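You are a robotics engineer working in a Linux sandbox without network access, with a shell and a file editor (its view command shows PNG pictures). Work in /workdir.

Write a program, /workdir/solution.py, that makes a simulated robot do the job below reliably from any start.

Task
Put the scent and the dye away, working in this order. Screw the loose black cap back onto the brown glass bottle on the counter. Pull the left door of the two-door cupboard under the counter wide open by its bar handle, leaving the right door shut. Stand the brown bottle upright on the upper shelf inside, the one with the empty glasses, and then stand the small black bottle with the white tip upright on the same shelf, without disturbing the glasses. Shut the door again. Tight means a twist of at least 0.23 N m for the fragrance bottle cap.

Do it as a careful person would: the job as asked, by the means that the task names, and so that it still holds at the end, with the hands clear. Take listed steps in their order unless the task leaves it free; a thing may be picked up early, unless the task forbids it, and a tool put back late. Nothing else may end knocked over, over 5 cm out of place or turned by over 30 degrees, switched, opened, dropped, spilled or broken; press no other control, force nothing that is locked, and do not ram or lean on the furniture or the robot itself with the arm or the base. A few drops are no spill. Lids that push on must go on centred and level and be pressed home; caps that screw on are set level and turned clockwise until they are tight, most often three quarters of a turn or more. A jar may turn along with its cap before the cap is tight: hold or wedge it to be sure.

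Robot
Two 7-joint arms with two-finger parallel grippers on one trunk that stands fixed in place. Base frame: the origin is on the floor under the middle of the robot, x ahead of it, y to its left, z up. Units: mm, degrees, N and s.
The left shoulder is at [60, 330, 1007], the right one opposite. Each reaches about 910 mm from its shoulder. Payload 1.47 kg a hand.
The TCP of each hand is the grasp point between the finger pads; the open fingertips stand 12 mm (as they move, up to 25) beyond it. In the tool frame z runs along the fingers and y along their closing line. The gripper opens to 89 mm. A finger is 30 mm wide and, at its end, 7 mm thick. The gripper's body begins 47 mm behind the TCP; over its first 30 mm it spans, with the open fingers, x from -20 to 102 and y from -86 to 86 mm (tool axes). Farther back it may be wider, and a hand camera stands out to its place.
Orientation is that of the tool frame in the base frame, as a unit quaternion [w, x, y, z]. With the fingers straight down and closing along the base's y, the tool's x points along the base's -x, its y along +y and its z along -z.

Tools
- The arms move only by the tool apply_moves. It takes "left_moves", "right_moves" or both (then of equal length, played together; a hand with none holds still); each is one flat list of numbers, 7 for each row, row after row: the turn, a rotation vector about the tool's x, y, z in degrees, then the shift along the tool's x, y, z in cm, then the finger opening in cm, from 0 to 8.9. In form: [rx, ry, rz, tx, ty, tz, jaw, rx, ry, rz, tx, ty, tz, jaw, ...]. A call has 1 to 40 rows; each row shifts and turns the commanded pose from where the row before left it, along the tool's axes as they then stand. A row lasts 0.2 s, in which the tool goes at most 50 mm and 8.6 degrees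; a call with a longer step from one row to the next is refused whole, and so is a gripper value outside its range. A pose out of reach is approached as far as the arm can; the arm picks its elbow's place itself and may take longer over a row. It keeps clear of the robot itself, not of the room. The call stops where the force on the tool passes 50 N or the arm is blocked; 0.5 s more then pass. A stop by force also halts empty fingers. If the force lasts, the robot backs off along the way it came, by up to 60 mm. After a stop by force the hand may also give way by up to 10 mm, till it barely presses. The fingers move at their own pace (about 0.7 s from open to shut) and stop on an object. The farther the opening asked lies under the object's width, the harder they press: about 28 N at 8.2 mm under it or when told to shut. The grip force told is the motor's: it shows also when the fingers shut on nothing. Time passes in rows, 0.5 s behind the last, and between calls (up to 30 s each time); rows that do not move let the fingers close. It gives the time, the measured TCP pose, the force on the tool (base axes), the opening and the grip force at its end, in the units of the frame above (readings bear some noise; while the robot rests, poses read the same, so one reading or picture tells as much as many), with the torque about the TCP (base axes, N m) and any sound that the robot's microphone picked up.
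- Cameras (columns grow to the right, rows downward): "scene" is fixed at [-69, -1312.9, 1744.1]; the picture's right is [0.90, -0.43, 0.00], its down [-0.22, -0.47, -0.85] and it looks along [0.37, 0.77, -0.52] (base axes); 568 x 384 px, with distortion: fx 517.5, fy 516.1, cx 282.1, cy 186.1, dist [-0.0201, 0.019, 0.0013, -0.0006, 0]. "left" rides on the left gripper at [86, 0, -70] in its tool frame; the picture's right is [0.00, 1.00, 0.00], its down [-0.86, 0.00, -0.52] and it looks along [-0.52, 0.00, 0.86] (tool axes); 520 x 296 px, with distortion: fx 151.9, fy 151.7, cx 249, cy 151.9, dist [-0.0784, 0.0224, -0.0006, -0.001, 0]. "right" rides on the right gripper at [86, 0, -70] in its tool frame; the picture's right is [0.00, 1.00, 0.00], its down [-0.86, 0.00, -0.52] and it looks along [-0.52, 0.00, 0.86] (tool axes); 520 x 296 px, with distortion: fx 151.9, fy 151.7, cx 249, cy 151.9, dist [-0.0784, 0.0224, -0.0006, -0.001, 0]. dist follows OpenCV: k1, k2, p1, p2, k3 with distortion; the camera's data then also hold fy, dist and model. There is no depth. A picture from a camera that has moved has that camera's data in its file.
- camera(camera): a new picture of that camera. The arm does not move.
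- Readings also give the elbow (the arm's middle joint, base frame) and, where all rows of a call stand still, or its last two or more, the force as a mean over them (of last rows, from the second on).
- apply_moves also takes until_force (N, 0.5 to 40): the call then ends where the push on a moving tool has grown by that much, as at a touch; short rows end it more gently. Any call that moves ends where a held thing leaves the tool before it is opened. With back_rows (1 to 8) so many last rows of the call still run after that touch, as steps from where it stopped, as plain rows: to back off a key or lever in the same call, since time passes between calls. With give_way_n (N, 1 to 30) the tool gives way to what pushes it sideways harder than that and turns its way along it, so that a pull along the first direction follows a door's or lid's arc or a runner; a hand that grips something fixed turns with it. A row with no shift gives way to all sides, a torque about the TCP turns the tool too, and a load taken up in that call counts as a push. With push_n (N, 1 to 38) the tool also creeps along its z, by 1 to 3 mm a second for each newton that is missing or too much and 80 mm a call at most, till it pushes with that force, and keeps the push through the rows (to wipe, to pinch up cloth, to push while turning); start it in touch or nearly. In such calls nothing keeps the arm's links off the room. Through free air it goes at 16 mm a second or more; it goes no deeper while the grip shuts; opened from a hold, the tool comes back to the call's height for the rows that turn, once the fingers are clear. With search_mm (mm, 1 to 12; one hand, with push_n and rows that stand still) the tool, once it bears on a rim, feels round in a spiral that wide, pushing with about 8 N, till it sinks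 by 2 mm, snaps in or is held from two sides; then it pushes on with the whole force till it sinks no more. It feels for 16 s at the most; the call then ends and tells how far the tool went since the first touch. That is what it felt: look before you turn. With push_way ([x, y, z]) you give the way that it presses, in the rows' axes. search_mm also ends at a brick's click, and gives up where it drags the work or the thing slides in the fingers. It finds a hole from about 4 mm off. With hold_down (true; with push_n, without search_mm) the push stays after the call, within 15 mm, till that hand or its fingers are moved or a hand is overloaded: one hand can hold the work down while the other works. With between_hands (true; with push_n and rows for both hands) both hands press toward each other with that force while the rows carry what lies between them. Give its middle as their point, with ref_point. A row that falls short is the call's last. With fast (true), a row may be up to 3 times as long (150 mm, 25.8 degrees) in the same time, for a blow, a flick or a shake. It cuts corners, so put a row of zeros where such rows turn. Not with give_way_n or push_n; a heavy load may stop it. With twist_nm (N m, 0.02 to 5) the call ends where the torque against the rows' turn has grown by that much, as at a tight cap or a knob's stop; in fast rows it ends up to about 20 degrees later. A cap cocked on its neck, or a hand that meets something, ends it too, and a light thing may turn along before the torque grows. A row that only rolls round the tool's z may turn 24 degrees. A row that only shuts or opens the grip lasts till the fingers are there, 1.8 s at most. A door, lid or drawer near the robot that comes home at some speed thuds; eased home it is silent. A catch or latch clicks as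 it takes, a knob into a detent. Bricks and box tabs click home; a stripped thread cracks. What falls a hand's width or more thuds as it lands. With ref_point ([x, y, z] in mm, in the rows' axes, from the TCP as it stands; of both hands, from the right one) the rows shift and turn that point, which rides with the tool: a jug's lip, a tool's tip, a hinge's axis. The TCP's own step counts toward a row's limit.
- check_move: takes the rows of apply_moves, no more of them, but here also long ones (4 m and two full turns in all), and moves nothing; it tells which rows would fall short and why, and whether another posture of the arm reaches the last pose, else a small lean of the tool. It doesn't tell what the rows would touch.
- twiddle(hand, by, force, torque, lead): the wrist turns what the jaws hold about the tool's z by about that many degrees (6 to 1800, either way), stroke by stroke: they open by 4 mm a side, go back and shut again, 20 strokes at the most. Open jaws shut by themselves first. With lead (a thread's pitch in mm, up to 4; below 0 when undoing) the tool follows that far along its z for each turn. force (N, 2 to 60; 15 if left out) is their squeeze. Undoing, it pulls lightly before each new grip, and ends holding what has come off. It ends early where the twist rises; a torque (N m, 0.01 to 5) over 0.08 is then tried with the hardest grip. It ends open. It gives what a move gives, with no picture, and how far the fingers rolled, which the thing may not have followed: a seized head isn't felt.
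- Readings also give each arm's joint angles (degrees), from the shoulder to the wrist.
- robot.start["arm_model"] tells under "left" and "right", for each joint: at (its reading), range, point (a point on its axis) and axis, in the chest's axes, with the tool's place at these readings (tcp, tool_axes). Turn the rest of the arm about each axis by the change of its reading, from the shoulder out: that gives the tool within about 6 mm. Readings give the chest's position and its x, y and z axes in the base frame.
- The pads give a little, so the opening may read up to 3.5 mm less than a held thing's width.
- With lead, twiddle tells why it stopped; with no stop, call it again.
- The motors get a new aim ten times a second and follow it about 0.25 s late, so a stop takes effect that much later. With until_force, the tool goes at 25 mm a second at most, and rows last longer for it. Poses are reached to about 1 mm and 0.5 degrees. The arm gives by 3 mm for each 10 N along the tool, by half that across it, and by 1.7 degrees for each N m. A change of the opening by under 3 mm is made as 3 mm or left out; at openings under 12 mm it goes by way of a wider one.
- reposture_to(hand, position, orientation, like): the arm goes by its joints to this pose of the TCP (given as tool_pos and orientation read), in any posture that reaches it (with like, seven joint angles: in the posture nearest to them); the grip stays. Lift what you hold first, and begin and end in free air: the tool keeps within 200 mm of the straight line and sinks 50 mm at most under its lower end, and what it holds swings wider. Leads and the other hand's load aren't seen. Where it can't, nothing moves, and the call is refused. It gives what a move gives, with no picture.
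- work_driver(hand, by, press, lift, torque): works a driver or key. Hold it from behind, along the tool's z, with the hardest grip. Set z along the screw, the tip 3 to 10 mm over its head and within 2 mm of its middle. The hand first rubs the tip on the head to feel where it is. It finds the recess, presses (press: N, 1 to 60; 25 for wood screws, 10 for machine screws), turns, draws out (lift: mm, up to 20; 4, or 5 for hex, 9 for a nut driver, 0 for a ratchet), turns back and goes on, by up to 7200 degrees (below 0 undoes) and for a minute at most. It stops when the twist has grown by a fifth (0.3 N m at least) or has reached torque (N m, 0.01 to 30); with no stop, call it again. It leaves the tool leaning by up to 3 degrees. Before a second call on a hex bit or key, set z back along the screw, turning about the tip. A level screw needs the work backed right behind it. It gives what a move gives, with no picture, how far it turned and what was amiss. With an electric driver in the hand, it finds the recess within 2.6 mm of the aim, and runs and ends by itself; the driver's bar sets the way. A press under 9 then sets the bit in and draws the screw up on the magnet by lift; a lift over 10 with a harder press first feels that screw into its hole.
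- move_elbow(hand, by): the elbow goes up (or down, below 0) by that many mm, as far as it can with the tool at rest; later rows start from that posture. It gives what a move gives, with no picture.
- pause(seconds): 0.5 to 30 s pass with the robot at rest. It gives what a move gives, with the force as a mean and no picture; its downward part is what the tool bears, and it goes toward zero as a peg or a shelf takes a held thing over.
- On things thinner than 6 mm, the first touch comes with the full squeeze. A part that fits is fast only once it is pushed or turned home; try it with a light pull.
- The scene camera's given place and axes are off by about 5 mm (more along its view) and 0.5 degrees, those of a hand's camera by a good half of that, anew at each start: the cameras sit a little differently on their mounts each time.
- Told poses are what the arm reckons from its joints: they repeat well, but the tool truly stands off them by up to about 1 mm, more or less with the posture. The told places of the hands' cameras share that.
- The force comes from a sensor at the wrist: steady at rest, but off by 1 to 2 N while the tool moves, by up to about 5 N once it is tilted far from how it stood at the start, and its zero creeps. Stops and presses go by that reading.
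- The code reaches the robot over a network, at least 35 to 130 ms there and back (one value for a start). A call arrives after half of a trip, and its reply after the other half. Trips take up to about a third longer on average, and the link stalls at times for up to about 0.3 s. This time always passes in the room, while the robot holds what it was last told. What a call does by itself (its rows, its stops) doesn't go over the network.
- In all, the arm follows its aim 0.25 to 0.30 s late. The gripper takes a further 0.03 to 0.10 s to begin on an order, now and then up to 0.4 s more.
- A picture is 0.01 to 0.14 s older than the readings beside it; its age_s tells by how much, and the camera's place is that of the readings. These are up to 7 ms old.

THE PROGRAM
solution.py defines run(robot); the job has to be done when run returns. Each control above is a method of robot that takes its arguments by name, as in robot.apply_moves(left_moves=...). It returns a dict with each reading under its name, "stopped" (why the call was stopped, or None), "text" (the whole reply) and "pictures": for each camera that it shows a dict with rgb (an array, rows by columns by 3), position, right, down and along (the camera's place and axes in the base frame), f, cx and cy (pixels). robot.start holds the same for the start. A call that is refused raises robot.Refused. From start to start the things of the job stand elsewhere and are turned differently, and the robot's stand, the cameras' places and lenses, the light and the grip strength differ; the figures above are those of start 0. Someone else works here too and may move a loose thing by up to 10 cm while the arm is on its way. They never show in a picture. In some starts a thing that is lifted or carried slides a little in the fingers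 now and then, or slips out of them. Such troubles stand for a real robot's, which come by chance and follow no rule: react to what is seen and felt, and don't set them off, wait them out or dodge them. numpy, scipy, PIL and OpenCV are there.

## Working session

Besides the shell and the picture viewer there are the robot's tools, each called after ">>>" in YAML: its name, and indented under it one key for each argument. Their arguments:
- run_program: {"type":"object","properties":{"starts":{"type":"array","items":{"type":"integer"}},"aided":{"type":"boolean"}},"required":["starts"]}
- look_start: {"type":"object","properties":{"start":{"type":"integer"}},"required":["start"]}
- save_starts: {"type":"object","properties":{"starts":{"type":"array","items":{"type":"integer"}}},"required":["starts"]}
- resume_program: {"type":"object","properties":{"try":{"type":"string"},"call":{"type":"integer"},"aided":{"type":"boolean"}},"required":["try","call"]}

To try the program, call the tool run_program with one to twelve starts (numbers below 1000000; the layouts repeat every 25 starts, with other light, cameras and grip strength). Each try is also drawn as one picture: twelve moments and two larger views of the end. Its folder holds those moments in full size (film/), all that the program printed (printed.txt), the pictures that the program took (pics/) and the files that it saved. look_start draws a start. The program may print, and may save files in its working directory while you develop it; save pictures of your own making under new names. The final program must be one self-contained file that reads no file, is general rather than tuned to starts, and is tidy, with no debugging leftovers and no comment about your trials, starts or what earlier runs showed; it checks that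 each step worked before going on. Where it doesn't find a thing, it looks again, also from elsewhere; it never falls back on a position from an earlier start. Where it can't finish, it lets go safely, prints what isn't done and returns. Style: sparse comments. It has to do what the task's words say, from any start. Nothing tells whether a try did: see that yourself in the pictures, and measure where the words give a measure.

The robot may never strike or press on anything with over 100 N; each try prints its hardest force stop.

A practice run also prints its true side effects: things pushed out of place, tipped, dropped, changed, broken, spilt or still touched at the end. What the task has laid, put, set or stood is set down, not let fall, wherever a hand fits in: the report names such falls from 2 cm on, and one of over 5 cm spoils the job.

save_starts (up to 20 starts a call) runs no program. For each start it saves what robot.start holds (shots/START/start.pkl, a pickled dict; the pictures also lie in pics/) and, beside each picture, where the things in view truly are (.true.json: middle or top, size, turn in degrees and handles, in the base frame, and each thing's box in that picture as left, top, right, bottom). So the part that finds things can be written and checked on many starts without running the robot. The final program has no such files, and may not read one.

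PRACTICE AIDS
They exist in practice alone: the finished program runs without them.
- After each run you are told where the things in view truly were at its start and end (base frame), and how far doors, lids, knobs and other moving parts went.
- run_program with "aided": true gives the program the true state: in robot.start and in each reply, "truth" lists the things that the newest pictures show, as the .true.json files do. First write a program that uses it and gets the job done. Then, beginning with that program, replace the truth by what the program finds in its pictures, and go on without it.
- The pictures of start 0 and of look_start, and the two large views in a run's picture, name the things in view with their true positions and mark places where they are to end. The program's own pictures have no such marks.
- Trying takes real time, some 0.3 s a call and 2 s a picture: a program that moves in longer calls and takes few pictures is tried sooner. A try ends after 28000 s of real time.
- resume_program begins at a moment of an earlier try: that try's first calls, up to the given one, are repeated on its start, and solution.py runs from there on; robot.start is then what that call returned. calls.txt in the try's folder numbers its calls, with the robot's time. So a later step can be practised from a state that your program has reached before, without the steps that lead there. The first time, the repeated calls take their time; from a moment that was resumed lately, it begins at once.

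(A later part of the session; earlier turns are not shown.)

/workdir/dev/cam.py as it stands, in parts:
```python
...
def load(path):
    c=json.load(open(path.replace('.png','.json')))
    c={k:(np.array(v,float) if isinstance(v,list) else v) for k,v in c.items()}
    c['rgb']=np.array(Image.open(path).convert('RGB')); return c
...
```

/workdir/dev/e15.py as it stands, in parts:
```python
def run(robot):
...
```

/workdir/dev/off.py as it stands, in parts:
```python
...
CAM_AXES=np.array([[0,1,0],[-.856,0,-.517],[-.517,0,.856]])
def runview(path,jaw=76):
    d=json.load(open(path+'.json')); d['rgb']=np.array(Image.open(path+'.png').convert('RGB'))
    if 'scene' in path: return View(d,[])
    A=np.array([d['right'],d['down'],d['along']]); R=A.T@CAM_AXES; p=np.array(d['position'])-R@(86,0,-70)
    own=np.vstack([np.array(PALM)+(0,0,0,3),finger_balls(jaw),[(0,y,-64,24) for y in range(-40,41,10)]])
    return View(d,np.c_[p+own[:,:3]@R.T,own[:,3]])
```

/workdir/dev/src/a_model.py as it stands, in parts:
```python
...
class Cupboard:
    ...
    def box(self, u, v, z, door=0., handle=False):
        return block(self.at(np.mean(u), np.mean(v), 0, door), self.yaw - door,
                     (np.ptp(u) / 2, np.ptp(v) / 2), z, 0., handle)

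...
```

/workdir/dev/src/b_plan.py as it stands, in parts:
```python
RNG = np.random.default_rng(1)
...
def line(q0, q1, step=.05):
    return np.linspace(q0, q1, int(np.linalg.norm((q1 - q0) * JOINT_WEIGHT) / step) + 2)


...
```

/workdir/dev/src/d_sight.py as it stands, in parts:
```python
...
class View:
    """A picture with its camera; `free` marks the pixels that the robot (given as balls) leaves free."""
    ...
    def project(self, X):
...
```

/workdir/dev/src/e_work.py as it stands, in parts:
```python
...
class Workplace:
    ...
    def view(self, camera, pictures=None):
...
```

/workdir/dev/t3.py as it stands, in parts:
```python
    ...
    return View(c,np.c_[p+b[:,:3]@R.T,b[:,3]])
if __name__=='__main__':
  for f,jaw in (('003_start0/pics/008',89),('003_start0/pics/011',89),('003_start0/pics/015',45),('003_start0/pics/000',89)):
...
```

View /tmp/m.png

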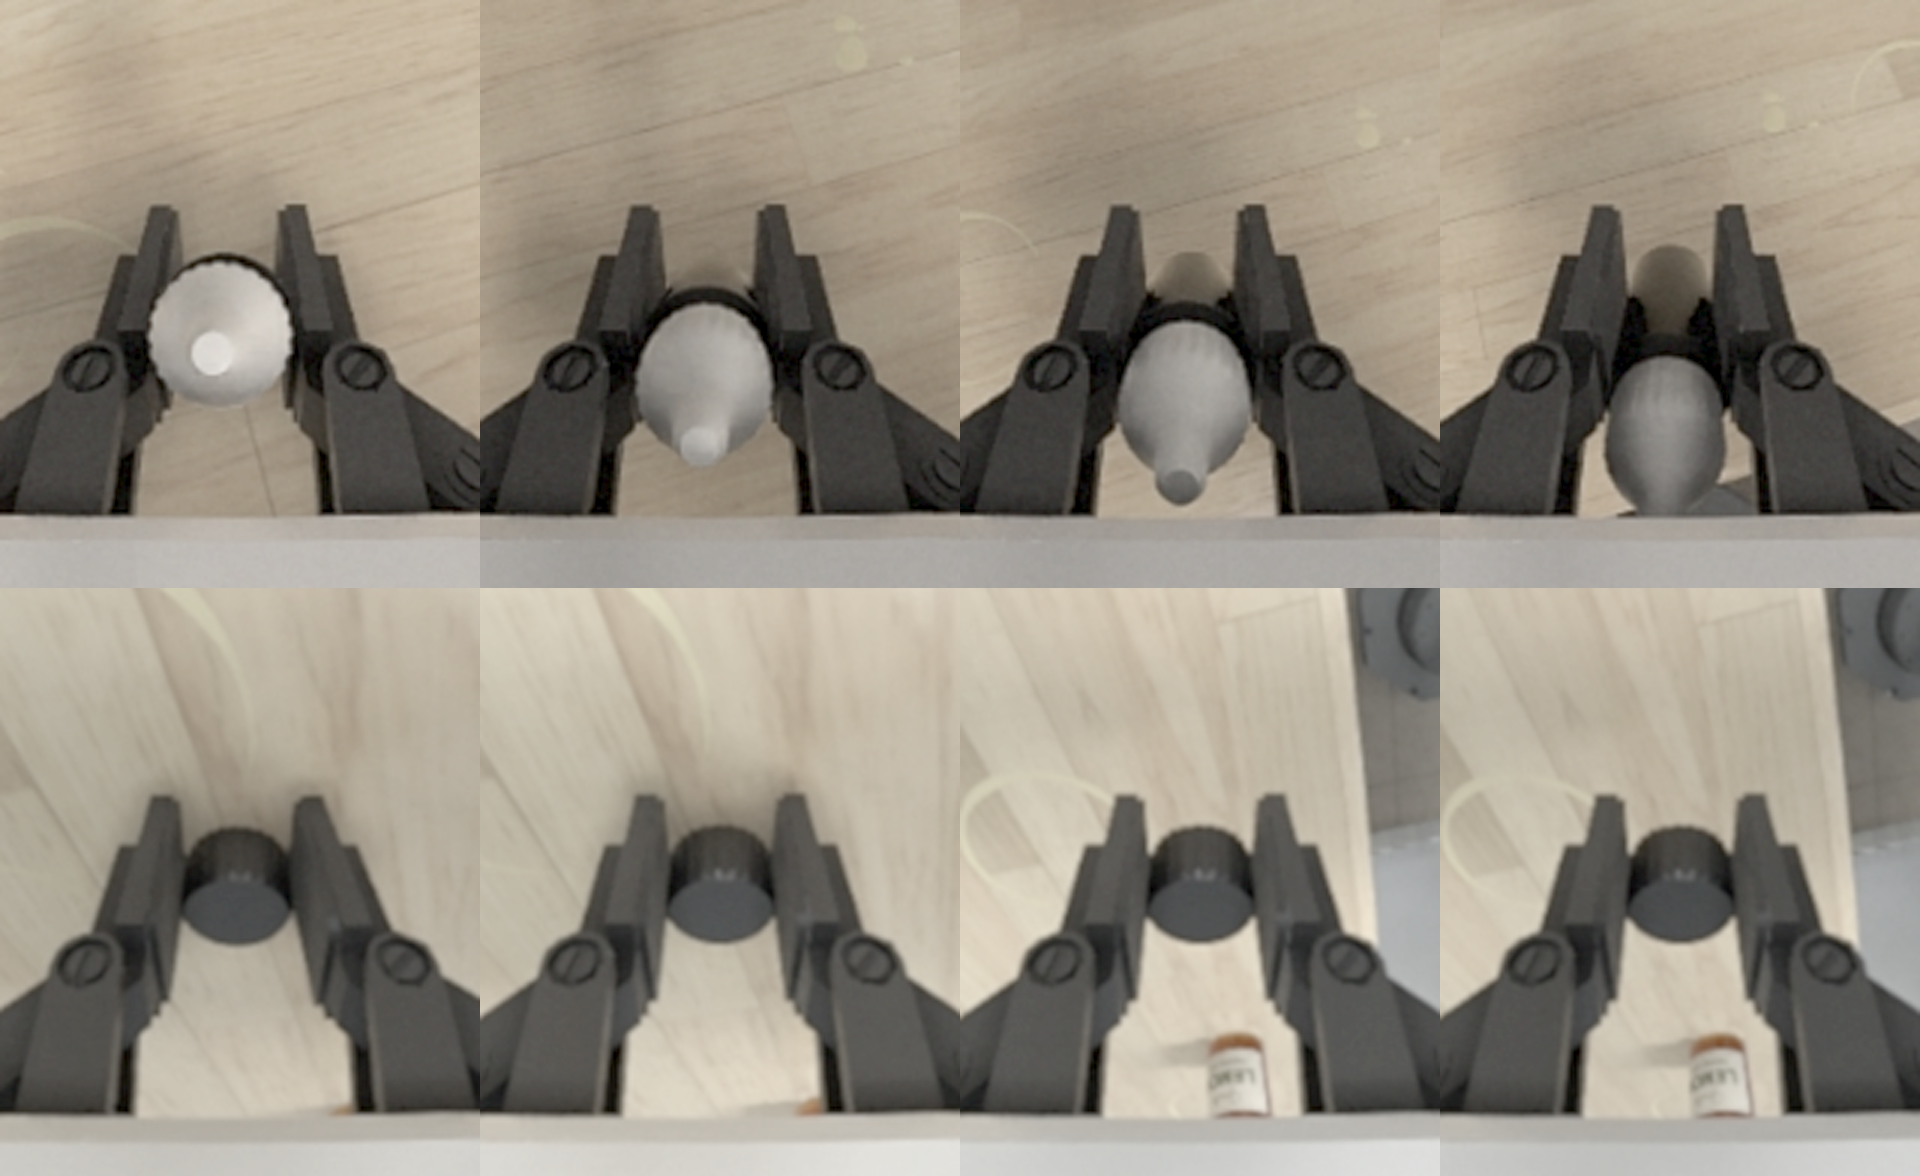

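```bash
cd /workdir; cat dev/off.py; cat dev/mock.py; cat runs/026_start8/pics/126_right.json
```

```text
import pickle, json, time, sys, glob
for f in sorted(glob.glob('dev/src/[a-z]_*.py')): exec(open(f).read())
np.set_printoptions(precision=1,suppress=True,linewidth=200)
def layout(s):
    d=pickle.load(open(f'shots/{s}/start.pkl','rb')); T={}
    for c in ['scene','right','left']:
        for t in json.load(open(f'shots/{s}/pics/000_{c}.true.json'))['things']: T.setdefault(t['name'],t)
    door=T['left wax counter cupboard door']; piv=np.array(door['pivot']); h=np.array(door['handles'][0])
    yaw=round((bearing(h-piv)-bearing([BAR_U,BAR_V])+180)%360-180)
    cup=Cupboard(piv[0],piv[1],yaw)
    th={'bottle':np.r_[T['lemon fragrance bottle']['centre'][:2],TOP],'dye':np.r_[T['dye bottle']['centre'][:2],TOP],'cap':cup.at(87,-399,TOP)}
    arms={h:Arm(d['arm_model'][h],np.array(d['chest position'])) for h in HANDS}
    return d,cup,th,arms

def start_views(d,arms):
    balls=np.vstack([Space(arms[h],d[h+'_gripper_width'],[]).balls(np.radians(d[h+'_joint angles'])) for h in HANDS])
    for h in HANDS:
        p,R=arms[h].poses(np.radians(d[h+'_joint angles'])); balls=np.vstack([balls]+[[*(p[0]+R[0]@(0,y,-64)),24] for y in range(-40,41,10)])
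    return [View(d['pictures'][c],balls) for c in ('scene','left','right')]

from PIL import Image
CAM_AXES=np.array([[0,1,0],[-.856,0,-.517],[-.517,0,.856]])
def runview(path,jaw=76):
    d=json.load(open(path+'.json')); d['rgb']=np.array(Image.open(path+'.png').convert('RGB'))
    if 'scene' in path: return View(d,[])
    A=np.array([d['right'],d['down'],d['along']]); R=A.T@CAM_AXES; p=np.array(d['position'])-R@(86,0,-70)
    own=np.vstack([np.array(PALM)+(0,0,0,3),finger_balls(jaw),[(0,y,-64,24) for y in range(-40,41,10)]])
    return View(d,np.c_[p+own[:,:3]@R.T,own[:,3]])
exec(open('dev/off.py').read())
import types, traceback, os
class Refused(Exception): pass
class Mock:
    """kinematic stand-in: least-norm arms, things attach to shut fingers"""
    Refused=Refused
    def __init__(s,start,jitter=0):
        s.d,s.cup,s.th,s.arms=layout(start); s.start=s.d
        rng=np.random.default_rng(start+1000*jitter)
        if jitter:
            for n in s.th:
                for k in range(50):
                    f=s.th[n]+np.r_[rng.uniform(-1,1,2)*80,0]
                    if s.cup.bears(f,22) and all(np.linalg.norm(f-g)>62 for m,g in s.th.items() if m!=n) and s.cup.local(f)[0]<340: s.th[n]=f; break
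        s.q={h:np.radians(s.d[h+'_joint angles']) for h in HANDS}; s.w={h:89. for h in HANDS}; s.held={h:None for h in HANDS}
        s.t=0; s.n=0; s.door=0; s.pics=0; s.notes=[]; s.capped=False; s.rep=0; s.maxdoor=0; s.gap=(99,0); s.lean=0
    def reply(s,stopped=None):
        r={'stopped':stopped,'text':'','time_s':round(s.t,1)}; s.n+=1
        for h in HANDS:
            (p,),(R,)=s.arms[h].poses(s.q[h]); x,y,z,w=Rotation.from_matrix(R).as_quat()
            r.update({h+'_tool_pos':p.round(1).tolist(),h+'_orientation':[w,x,y,z],h+'_joint angles':np.degrees(s.q[h]).round(1).tolist(),h+'_gripper_width':s.w[h],h+'_force':[0,0,0],h+'_wrist_torque':[0,0,getattr(s,'tq',0)],h+'_grip_force':0})
        return r
    def carry(s,h):
        (p,),(R,)=s.arms[h].poses(s.q[h])
        g=Space(s.arms[h],s.w[h],s.cup.blocks(s.door),Space(s.arms[OTHER[h]],s.w[OTHER[h]],[]).balls(s.q[OTHER[h]])).gaps(s.q[h])[0]
        s.gap=min(s.gap,(round(float(g[:2].min()),1),s.n,int(g[:2].argmin())))
        if s.held[h] and s.held[h][0]=='bar':
            s.door=(bearing((BAR_U, BAR_V)) - bearing(s.cup.local(p + 6 * R[:, 2])) + 90) % 360 - 90; s.maxdoor=max(s.maxdoor,s.door)
        elif s.held[h]:
            s.th[s.held[h][0]]=p+R@s.held[h][1]; s.lean=max(s.lean,np.degrees(np.arccos(min(1,(R@s.held[h][2])[2]))))
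    def apply_moves(s,left_moves=None,right_moves=None,until_force=None,twist_nm=None,push_n=None):
        h='left' if left_moves else 'right'; rows=np.reshape(left_moves or right_moves,(-1,7)); a=s.arms[h]
        (p,),(R,)=a.poses(s.q[h]); s.t+=.6; stop=None
        for r in rows:
            roll=not r[[0,1,3,4,5]].any()
            assert np.linalg.norm(r[3:6])<=5 and np.linalg.norm(r[:3])<=(24 if roll else 8.6) and 0<=r[6]<=8.9,r
            p=p+R@r[3:6]*10; R=R@Rotation.from_rotvec(r[:3],degrees=True).as_matrix(); s.t+=.2
            q,miss=a.solve(s.q[h],p,R,6); s.q[h]=q[0]
            if miss[0]>3: s.notes.append(f'short{s.n}')
            if r[6]==0 and not s.held[h] and s.w[h]>0:
                s.t+=.5; s.w[h]=0
                for n,f in s.th.items():
                    if np.linalg.norm((p+24*R[:,2]*(n=='cap')-f)[:2])<14 and -5<p[2]-f[2]<125:
                        s.w[h]=28. if p[2]-f[2]>105 else 2*SIZE[n][0]-1; s.held[h]=(n,R.T@(f-p),R.T@UP)
                if np.linalg.norm((p+6*R[:,2]-s.cup.at(BAR_U,BAR_V,0,s.door))[:2])<10 and p[2]<840: s.w[h]=11.6; s.held[h]=('bar',)
            elif r[6]>0: s.held[h]=None; s.w[h]=r[6]*10
            s.carry(h)
            if until_force and s.held[h]:
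                n=s.held[h][0]
                if n=='bar': hit=s.door<.3
                else:
                    f=s.th[n]; hit=f[2]<(SHELF if f[2]<700 else TOP+90 if n=='cap' and np.linalg.norm((f-s.th['bottle'])[:2])<8 else TOP)+1
                if hit: stop='force'; break
        if push_n: s.th.pop('cap'); s.held[h]=None; s.capped=True
        if twist_nm: stop='torque'; s.tq=.5
        return s.reply(stop)
    def reposture_to(s,hand,position,orientation,like):
        s.q[hand]=np.radians(like); s.t+=1.1; s.rep+=1; s.carry(hand); return s.reply()
    def pause(s,seconds): s.t+=seconds; return s.reply()
def survey(self,pictures=None):
    m=self.body.robot
    if not self.cupboard:
        V=start_views(m.d,m.arms); self.cupboard=Cupboard(*m.cup.hinge[:2],m.cup.yaw)
        self.clutter=[b for b in find_clutter(V,m.cup,layout(m.s)[2]) if distance_to(np.array(list(m.th.values()))+5*UP,[b]).min()>25]
    self.things.update({n:m.th[n].copy() for n in self.standing()})
def look(self,hand,wanted): self.body.robot.pics+=1; return True
def see(self,hand): self.body.robot.pics+=1; self.handles_seen=True; return True
Job.survey,Job.look,Job.see_handles=survey,look,see
find_cupboard=lambda v:None
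_att=Job.attempt; _app=Job.approach; _fetch=Job.fetch
def attempt(self,action,*a):
    m=self.body.robot; t=m.t; r=_att(self,action,*a); m.notes.append(f'[{m.t-t:.0f}]'); return r
def approach(self,plans,purpose):
    m=self.body.robot; t=m.t; p=_app(self,plans,purpose)
    if VERB: print(f'   {p.hand} {purpose} n{len(plans)} cost {p.cost:.1f} lead {bool(p.lead)} dt {m.t-t:.0f} tag {np.round(p.tag) if p.tag is not None else ""} q {np.degrees(p.joints[0]).round()} #{m.n}')
    if p.cost>4: m.notes.append(f'{purpose}:{p.cost:.1f}')
    return p
def fetch(self,name,merit):
    h=_fetch(self,name,merit); self.body.robot.notes.append(f'fetch-{name}-{h[0]}'); return h
Job.attempt,Job.approach,Job.fetch=attempt,approach,fetch
VERB=os.environ.get('V'); JIT=int(os.environ.get('J',0))
for st in map(int,sys.argv[1:]):
    m=Mock(st,JIT); m.s=st; t=time.time()
    import io,contextlib
    buf=io.StringIO()
    try:
        with contextlib.redirect_stdout(sys.stdout if VERB else buf): run(m)
    except Exception: traceback.print_exc()
    print(st,buf.getvalue().replace('\n',' '),f'sim {m.t:.0f} calls {m.n} rep {m.rep} pics {m.pics} door {m.maxdoor:.0f} gap {m.gap} lean {m.lean:.0f} cpu {time.time()-t:.0f}',*m.notes[:22],flush=True)
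{"position": [650.8, -128.5, 1062.6], "right": [-0.6487, -0.761, -0.0017], "down": [-0.7352, 0.6273, -0.2569], "along": [0.1966, -0.1655, -0.9664], "f": 151.9, "cx": 249.0, "cy": 151.9, "fy": 151.7, "dist": [-0.0784, 0.0224, -0.0006, -0.001, 0], "model": "radial", "age_s": 0.029}
```

```bash
cd /workdir; python3 - <<'E'
import cv2,numpy as np
a=cv2.imread('runs/020_start8/pics/162_right.png')[0:120,130:290]
import glob
b=cv2.imread('runs/020_start8/pics/121_right.png')[95:185,60:290]
ims=[cv2.resize(a,None,fx=7,fy=7,interpolation=cv2.INTER_CUBIC),cv2.resize(b,None,fx=5,fy=5,interpolation=cv2.INTER_CUBIC)]
W=max(i.shape[1] for i in ims)
cv2.imwrite('/tmp/m.png',np.vstack([np.pad(i,((0,0),(0,W-i.shape[1]),(0,0))) for i in ims]))
E
cat > dev/outl.py <<'E'

# Outlines of the things from the foot up: height and radius.
SHAPE = {'open': [(0, 23.5), (65, 23.5), (82, 10.8), (100, 10.8)],
         'bottle': [(0, 23.5), (65, 23.5), (82, 10.8), (87, 10.8), (87.1, 14), (105, 14)],
         'dye': [(0, 14), (61, 14), (63, 11), (79, 11), (88, 3.5), (96, 2.2)],
         'cap': [(0, 14), (18, 14)]}


def outline(shape, feet, ups, eye):
    """Short strokes (both ends) along the rims and sides of a round thing at each pose, and which of them the eye sees."""
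    z, r = np.array(SHAPE[shape], np.float32).T
    to = (eye - feet).astype(np.float32)
    high = (to * ups).sum(1, keepdims=True)
    far = np.linalg.norm(to - high * ups, axis=1, keepdims=True) + 1e-3
    first = (to - high * ups) / far
    axes = np.stack([first, np.cross(ups, first), ups], 1).astype(np.float32)
    turn = np.linspace(0, 2 * np.pi, 25)
    lines = [np.stack(np.broadcast_arrays(b * np.cos(turn), b * np.sin(turn), a + 0 * far), -1) for a, b in zip(z, r)]
    for z0, z1, r0, r1 in zip(z, z[1:], r, r[1:]):
        f = np.linspace(0, 1, int((z1 - z0) / 5) + 1)
        c = np.clip((r0 + (r1 - r0) / (z1 - z0) * (high - z0)) / far, -1, 1)
        c[np.abs(c) == 1] = np.nan
        lines += [np.stack(np.broadcast_arrays((r0 + f * (r1 - r0)) * c, (r0 + f * (r1 - r0)) * side * np.sqrt(1 - c * c), z0 + f * (z1 - z0)), -1)
                  for side in (-1, 1)]
    a, b = (np.concatenate([line[:, part] for line in lines], 1).astype(np.float32) for part in (slice(-1), slice(1, None)))
    seen = np.isfinite(a[..., 0])
    a, b = np.nan_to_num(a), np.nan_to_num(b)
    middle = (a + b) / 2
    way = np.c_[far, 0 * far, high][:, None].astype(np.float32) - middle
    way /= np.linalg.norm(way, axis=2, keepdims=True)
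    for step in (2, 6, 15, 30, 55):
        x = middle + step * way
        seen &= np.hypot(x[..., 0], x[..., 1]) > np.interp(x[..., 2], z, r, 0, 0) - .35
    return feet[:, None] + a @ axes, feet[:, None] + b @ axes, seen


def edge_field(view, blur):
    light = np.log(cv2.GaussianBlur(view.rgb, (0, 0), blur) + 25)
    dx, dy = (cv2.Sobel(light, -1, *order) / 8 for order in ((1, 0), (0, 1)))
    field = np.stack([(dx * dx - dy * dy).sum(2), (2 * dx * dy).sum(2)], -1)
    return field / (np.linalg.norm(field, axis=2, keepdims=True) + (.1 / blur) ** 2)


def outline_fit(view, field, shape, feet, ups):
    a, b, seen = outline(shape, feet, ups, view.at)
    a, b = view.project(a), view.project(b)
    edge = cv2.remap(field, ((a + b) / 2).astype(np.float32), None, cv2.INTER_LINEAR)
    dx, dy = np.moveaxis(b - a, -1, 0)
    length = np.hypot(dx, dy) + 1e-6
    along = ((dy * dy - dx * dx) * edge[..., 0] - 2 * dx * dy * edge[..., 1]) / length
    return (along * seen).sum(1) / np.sqrt((length * seen).sum(1)), (along * seen).sum(1) / (length * seen).sum(1)
E
cat > dev/t7.py <<'E'
exec(open('dev/off.py').read()); exec(open('dev/outl.py').read())
def tool_of(view):
    R=view.axes.T@CAM_AXES; return view.at-R@(86,0,-70),R
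def data():
    out=[]
    for i,d in enumerate(pickle.load(open('runs/030_start8/held.pkl','rb'))):
        t=d['truth']['dye bottle']; out.append(('dye',f'030/{i}',View(d['pic'],[]),d['R'].T@(np.array(t['centre'])-d['p']),43.5+t['tilt'],44.5))
    def seq(run,shape,pitch,rows):
        for i,f in enumerate(sorted(glob.glob(f'runs/{run}/pics/*_right.png'))):
            c,t=[r[1:] for r in rows if r[0]<=i][-1]
            if c is not None: out.append((shape,f'{run[:3]}/{i}',runview(f[:-4],46),np.array(c,float),pitch+t,50))
    seq('025_start7','open',28,[(0,(6.2,-1.4,-5.7),0),(3,(2.9,-1.9,-5.9),3),(4,(2.7,-1.3,-6.9),3),(8,(-6.4,-1.5,-5.4),9),(9,(-14.1,-2,-3.6),14),(10,(-18.8,-.9,-3.1),16),(11,(-21,-1.9,-2.9),16),(13,(-24.4,-2.2,-2),17),(14,None,0)])
    seq('026_start8','bottle',44,[(0,(6.5,-.3,-4.6),0),(8,(3.4,.1,-3.3),1),(10,(2,-.6,-1.4),1),(11,(-.2,0,.8),1),(12,(-1.8,-.3,2.1),2),(14,(-4.7,-.5,3.4),4),(15,(-12,-.4,6.5),11),(17,(-14.2,-.1,7.3),15),(18,(-15,-.1,7),15),(20,(-19.3,-.1,9.5),19),(22,(-18.9,-.3,9.5),20),(23,(-24.4,.2,12.4),21)])
    seq('028_start8','bottle',44,[(0,(-16,-.7,18.7),2.5),(2,None,0)])
    return out
def up_at(a): a=np.radians(a); return np.stack([np.cos(a),0*a,-np.sin(a)],-1)
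def draw(view,shape,foot,up,s=4,box=(150,90,350,296)):
    a,b,seen=outline(shape,foot[None],up[None],view.at); a,b=view.project(a[0]),view.project(b[0])
    im=cv2.resize((255*(view.rgb[box[1]:box[3],box[0]:box[2],::-1]/255)**.6).astype(np.uint8),None,fx=s,fy=s,interpolation=cv2.INTER_CUBIC)
    for p,q in zip(a[seen[0]],b[seen[0]]): cv2.line(im,*[tuple(np.round((x-box[:2]+.5)*s).astype(int).tolist()) for x in (p,q)],(0,255,0),1)
    return im
def tile(ims,cols,out='/tmp/m.png'):
    while len(ims)%cols: ims.append(ims[0]*0)
    cv2.imwrite(out,np.vstack([np.hstack(ims[i:i+cols]) for i in range(0,len(ims),cols)]))
if __name__=='__main__':
    D={d[1]:d for d in data()}; ims=[]
    for k in ['030/0','030/5','030/27','025/1','025/9','025/13','026/1','026/15','026/23']:
        shape,_,v,c,a,mid=D[k]; p,R=tool_of(v); u=up_at(a); f=c-mid*u
        F=edge_field(v,.8)
        x=RNG.uniform(-1,1,(3000,4))*(4,4,4,2)
        for r in range(4):
            s=outline_fit(v,F,shape,p+(c+x[:,:3]-mid*up_at(a+x[:,3]))@R.T,up_at(a+x[:,3])@R.T)
            i=np.argsort(-s[0])[:20]; best=x[i[0]]; sc=(s[0][i[0]],s[1][i[0]]); x=np.repeat(x[i],20,0)+RNG.normal(0,.5/(r+1),(400,4))
        print(k,best,np.round(sc,2).tolist())
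        ims.append(draw(v,shape,p+R@(c+best[:3]-mid*up_at(a+best[3])),R@up_at(a+best[3]),3))
    tile(ims,3)
E
cp /tmp/m.png /tmp/m2.png; python3 dev/t7.py
```

```text
030/0 [ 1.8 -2.6 -0.6  2. ] [11.82, 0.6]
030/5 [ 1.6 -2.1 -2.3  0. ] [10.7, 0.49]
030/27 [-0.6 -1.6  0.2  1.2] [8.59, 0.39]
025/1 [ 1.6  1.8 -4.1 -0.9] [15.26, 0.66]
025/9 [ 1.4  2.5 -4.1 -2.1] [13.31, 0.6]
025/13 [ 0.7  2.9 -3.1  0.8] [12.9, 0.57]
026/1 [ 0.3 -2.5 -0.9 -0.2] [12.05, 0.53]
026/15 [ 0.3 -1.8 -2.1 -1.8] [9.74, 0.41]
026/23 [ 4.  -2.7 -2.1  1.9] [10.23, 0.42]
```

View /tmp/m.png

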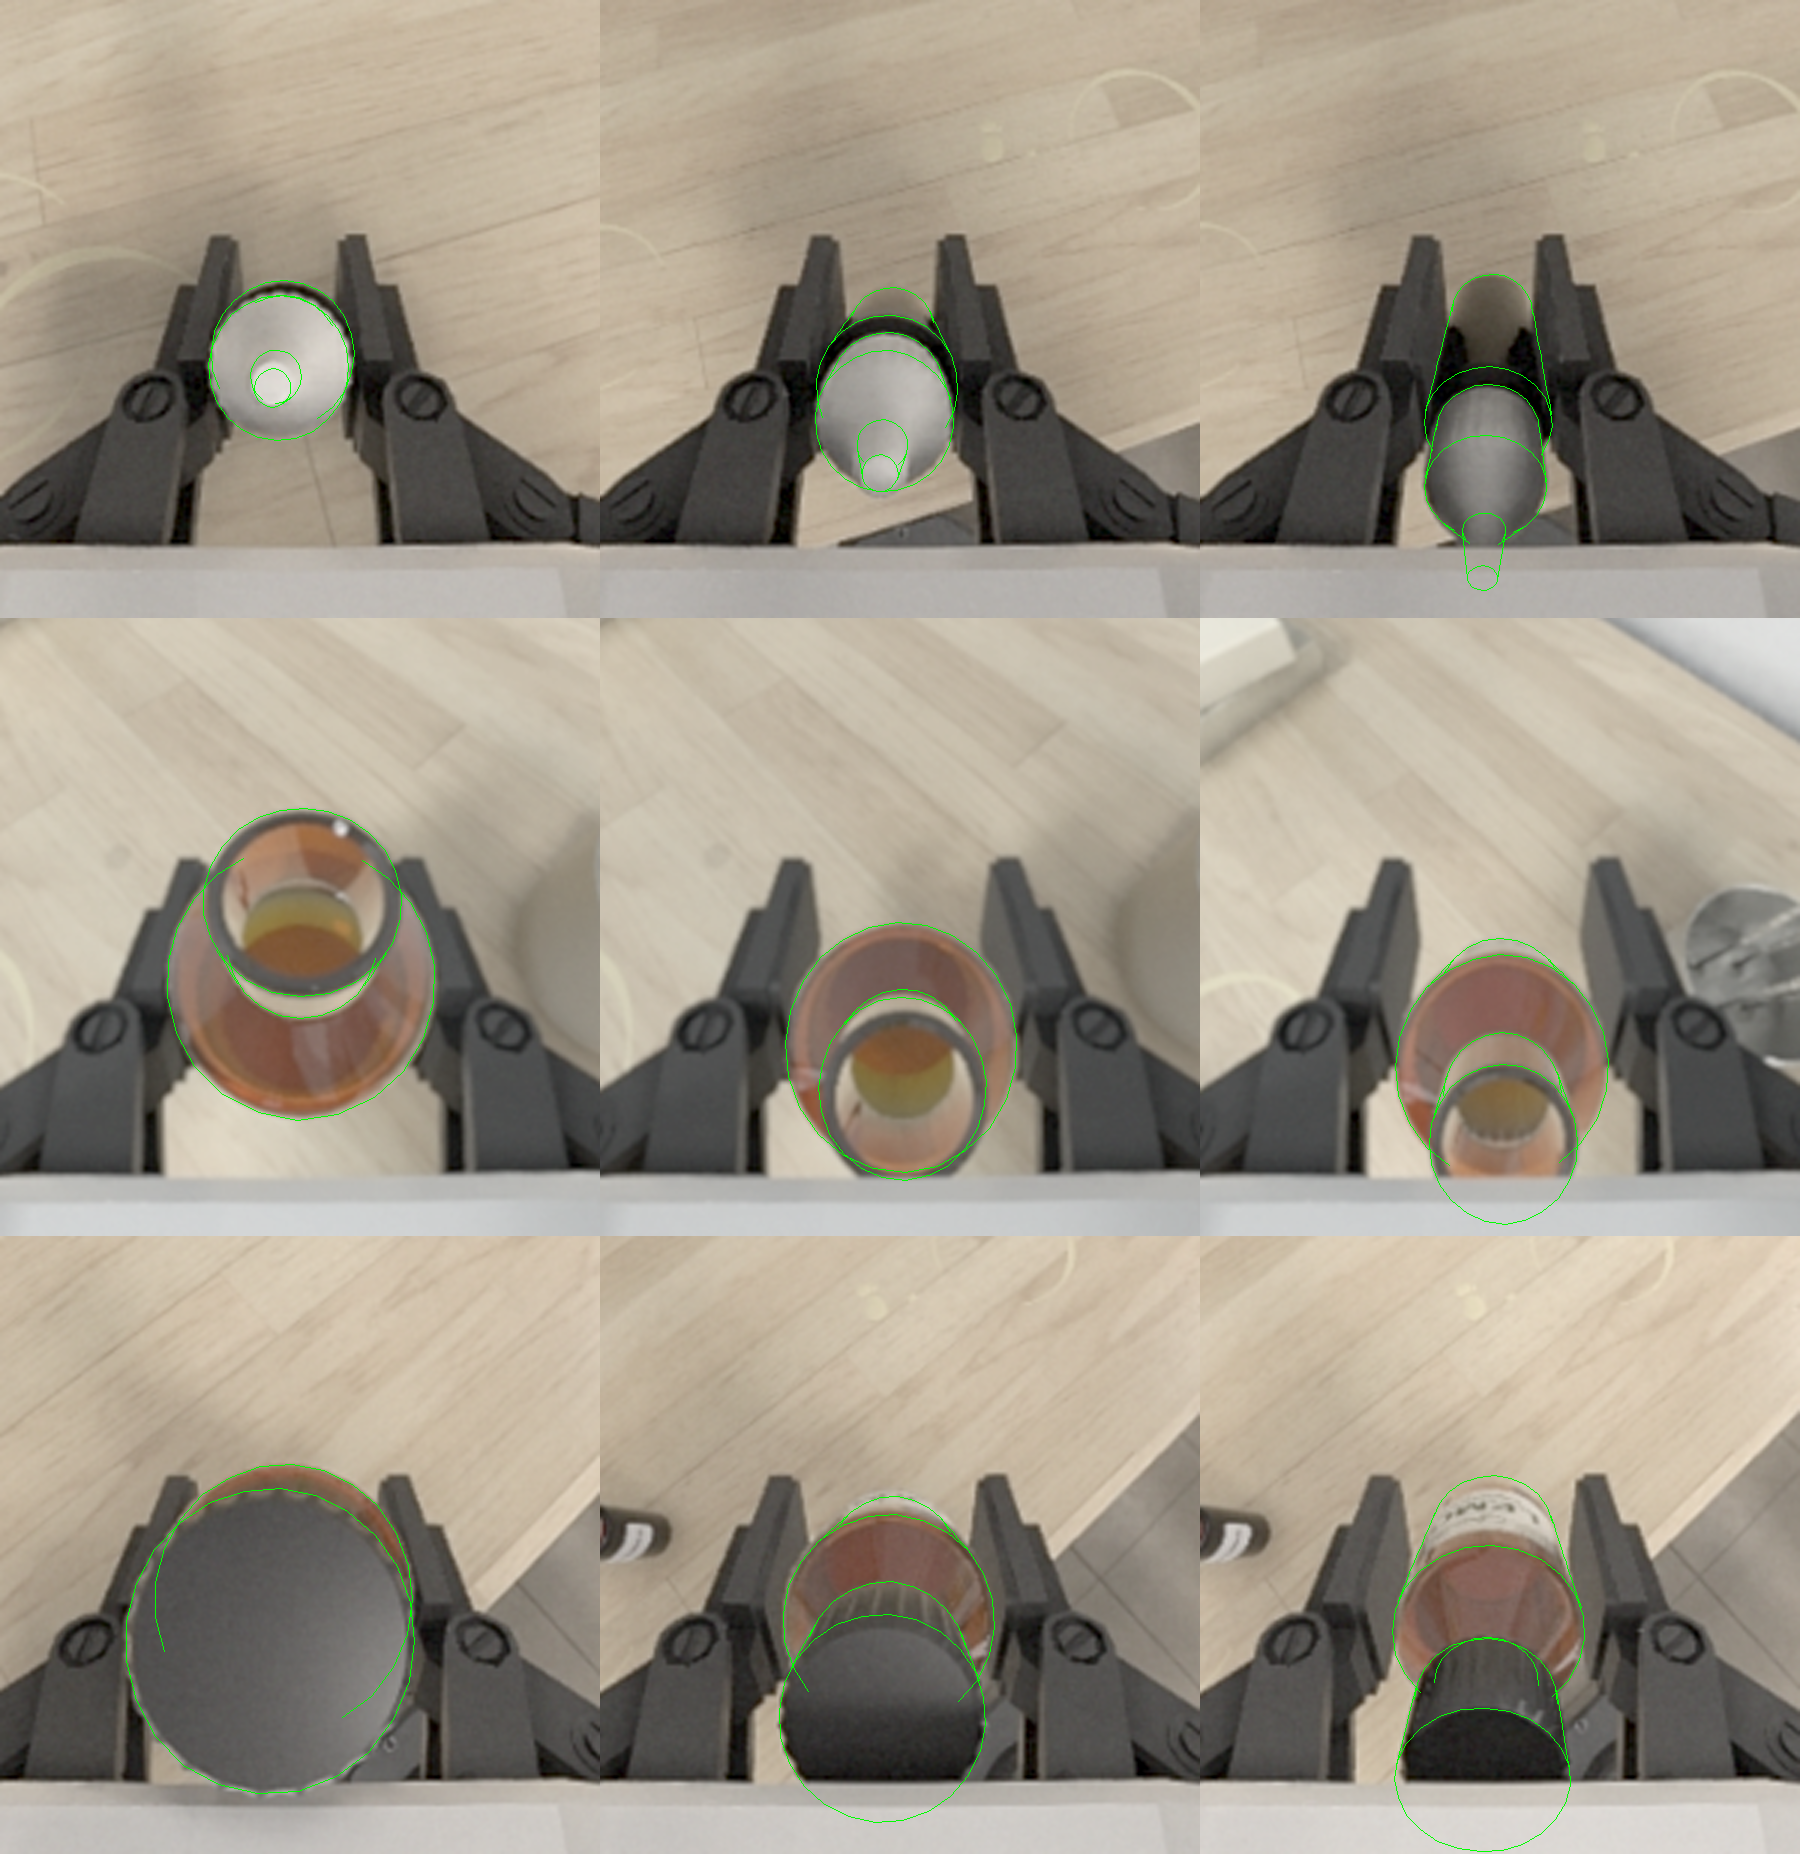

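View /tmp/m2.png

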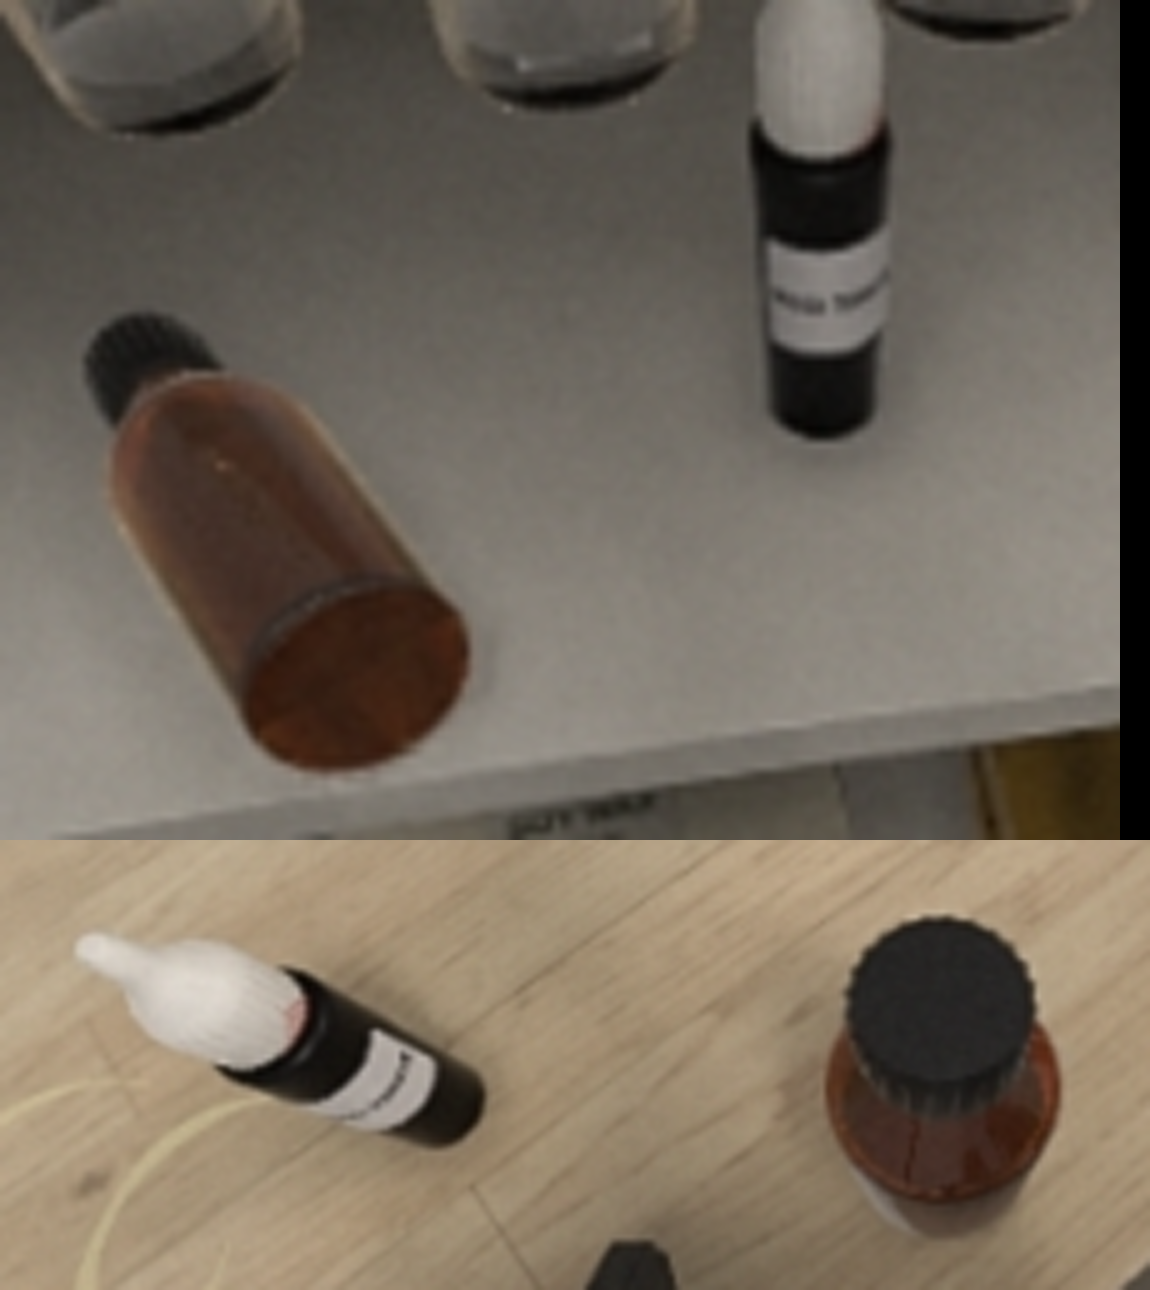

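```bash
cd /workdir; cat > dev/t8.py <<'E'
__name__='x'; exec(open('dev/t7.py').read())
D={d[1]:d for d in data()}
def mk(shape,t):
    if shape=='open': return [(0,t[0]),(t[1],23.3),(t[2],t[3]),(100,t[3]),(100.1,t[4])]
    if shape=='bottle': return [(0,t[0]),(t[1],23.3),(t[2],t[3]),(87,t[3]),(87.1,t[4]),(105,t[5])]
    return [(0,t[0]),(t[1],13.8),(63,t[2]),(t[3],t[4]),(t[5],t[6]),(96,t[7])]
for shape,keys,t in [('open',['025/1','025/5','025/8','025/9','025/13'],[23,65,82,10.8,9]),('bottle',['026/1','026/11','026/15','026/18','026/23','028/0'],[23,65,82,10.8,14,13.8]),('dye',['030/0','030/3','030/10','030/18','030/27'],[13.8,61,11,79,11,88,3.5,2.2])]:
    t=np.array(t,float); X={k:np.zeros(4) for k in keys}; F={k:edge_field(D[k][2],.7) for k in keys}
    def sc(k,x):
        _,_,v,c,a,mid=D[k]; p,R=tool_of(v)
        return outline_fit(v,F[k],shape,p+(c+x[:,:3]-mid*up_at(a+x[:,3]))@R.T,up_at(a+x[:,3])@R.T)[0]-.1*x[:,3]**2
    for it in range(12):
        SHAPE[shape]=mk(shape,t)
        for k in keys:
            for r in range(3 if it==0 else 2):
                x=X[k]+RNG.normal(0,1,(2000 if it==0 else 150,4))*(2/(1+2*r) if it==0 else .3/(1+r))*(1,1,1,.4); x[0]=X[k]; X[k]=x[np.argmax(sc(k,x))]
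        for j in range(len(t)):
            res=[]
            for d in (0,-.2,.2,-.6,.6,-1.5,1.5):
                u=t.copy(); u[j]+=d; SHAPE[shape]=mk(shape,u)
                if np.all(np.diff([z for z,_ in SHAPE[shape]])>0): res.append((sum(sc(k,X[k][None])[0] for k in keys),d))
            t[j]+=max(res)[1]
    print(shape,np.round(mk(shape,t),1).tolist(),max(res)[0]/len(keys)); print([X[k] for k in keys])
E
export OMP_NUM_THREADS=1 OPENBLAS_NUM_THREADS=1; time python3 dev/t8.py
```

```text
open [[0.0, 23.0], [66.5, 23.3], [81.0, 10.8], [100.0, 10.8], [100.1, 9.0]] 15.677060298243765
[array([ 1.5,  2. , -3.8, -0.5]), array([ 1.4,  2. , -2.9,  0.2]), array([ 0.8,  2.3, -3.1,  0.6]), array([ 1.6,  2.7, -3.6,  0.4]), array([ 1.2,  3. , -3.1,  1.1])]
bottle [[0.0, 19.3], [65.2, 23.3], [86.6, 13.9], [87.0, 13.9], [87.1, 14.0], [105.0, 13.8]] 11.080138089516614
[array([-0.3, -2.5,  0.5,  1.1]), array([ 0.4, -3. , -0.7,  0.2]), array([ 1.3, -1.8, -2.4, -1.5]), array([ 2.3, -2.3, -1. ,  1.8]), array([ 4.6, -2.6, -2.9,  1.3]), array([-1.2, -1.7,  0.5,  0.4])]
dye [[0.0, 12.1], [60.4, 13.8], [63.0, 11.2], [77.2, 11.0], [89.0, 3.9], [96.0, 2.6]] 10.70992773622729
[array([ 2.7, -2.3, -2.7, -0.2]), array([ 2.1, -2.2, -3.4, -0.2]), array([ 3.5, -1.7, -2.9,  0.2]), array([ 3.6, -2.2, -2.8,  0.5]), array([ 0.7, -1.8, -0.6,  1. ])]<string>:21: RuntimeWarning: invalid value encountered in scalar divide

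real	0m47.245s
user	0m43.864s
sys	0m2.910s
```

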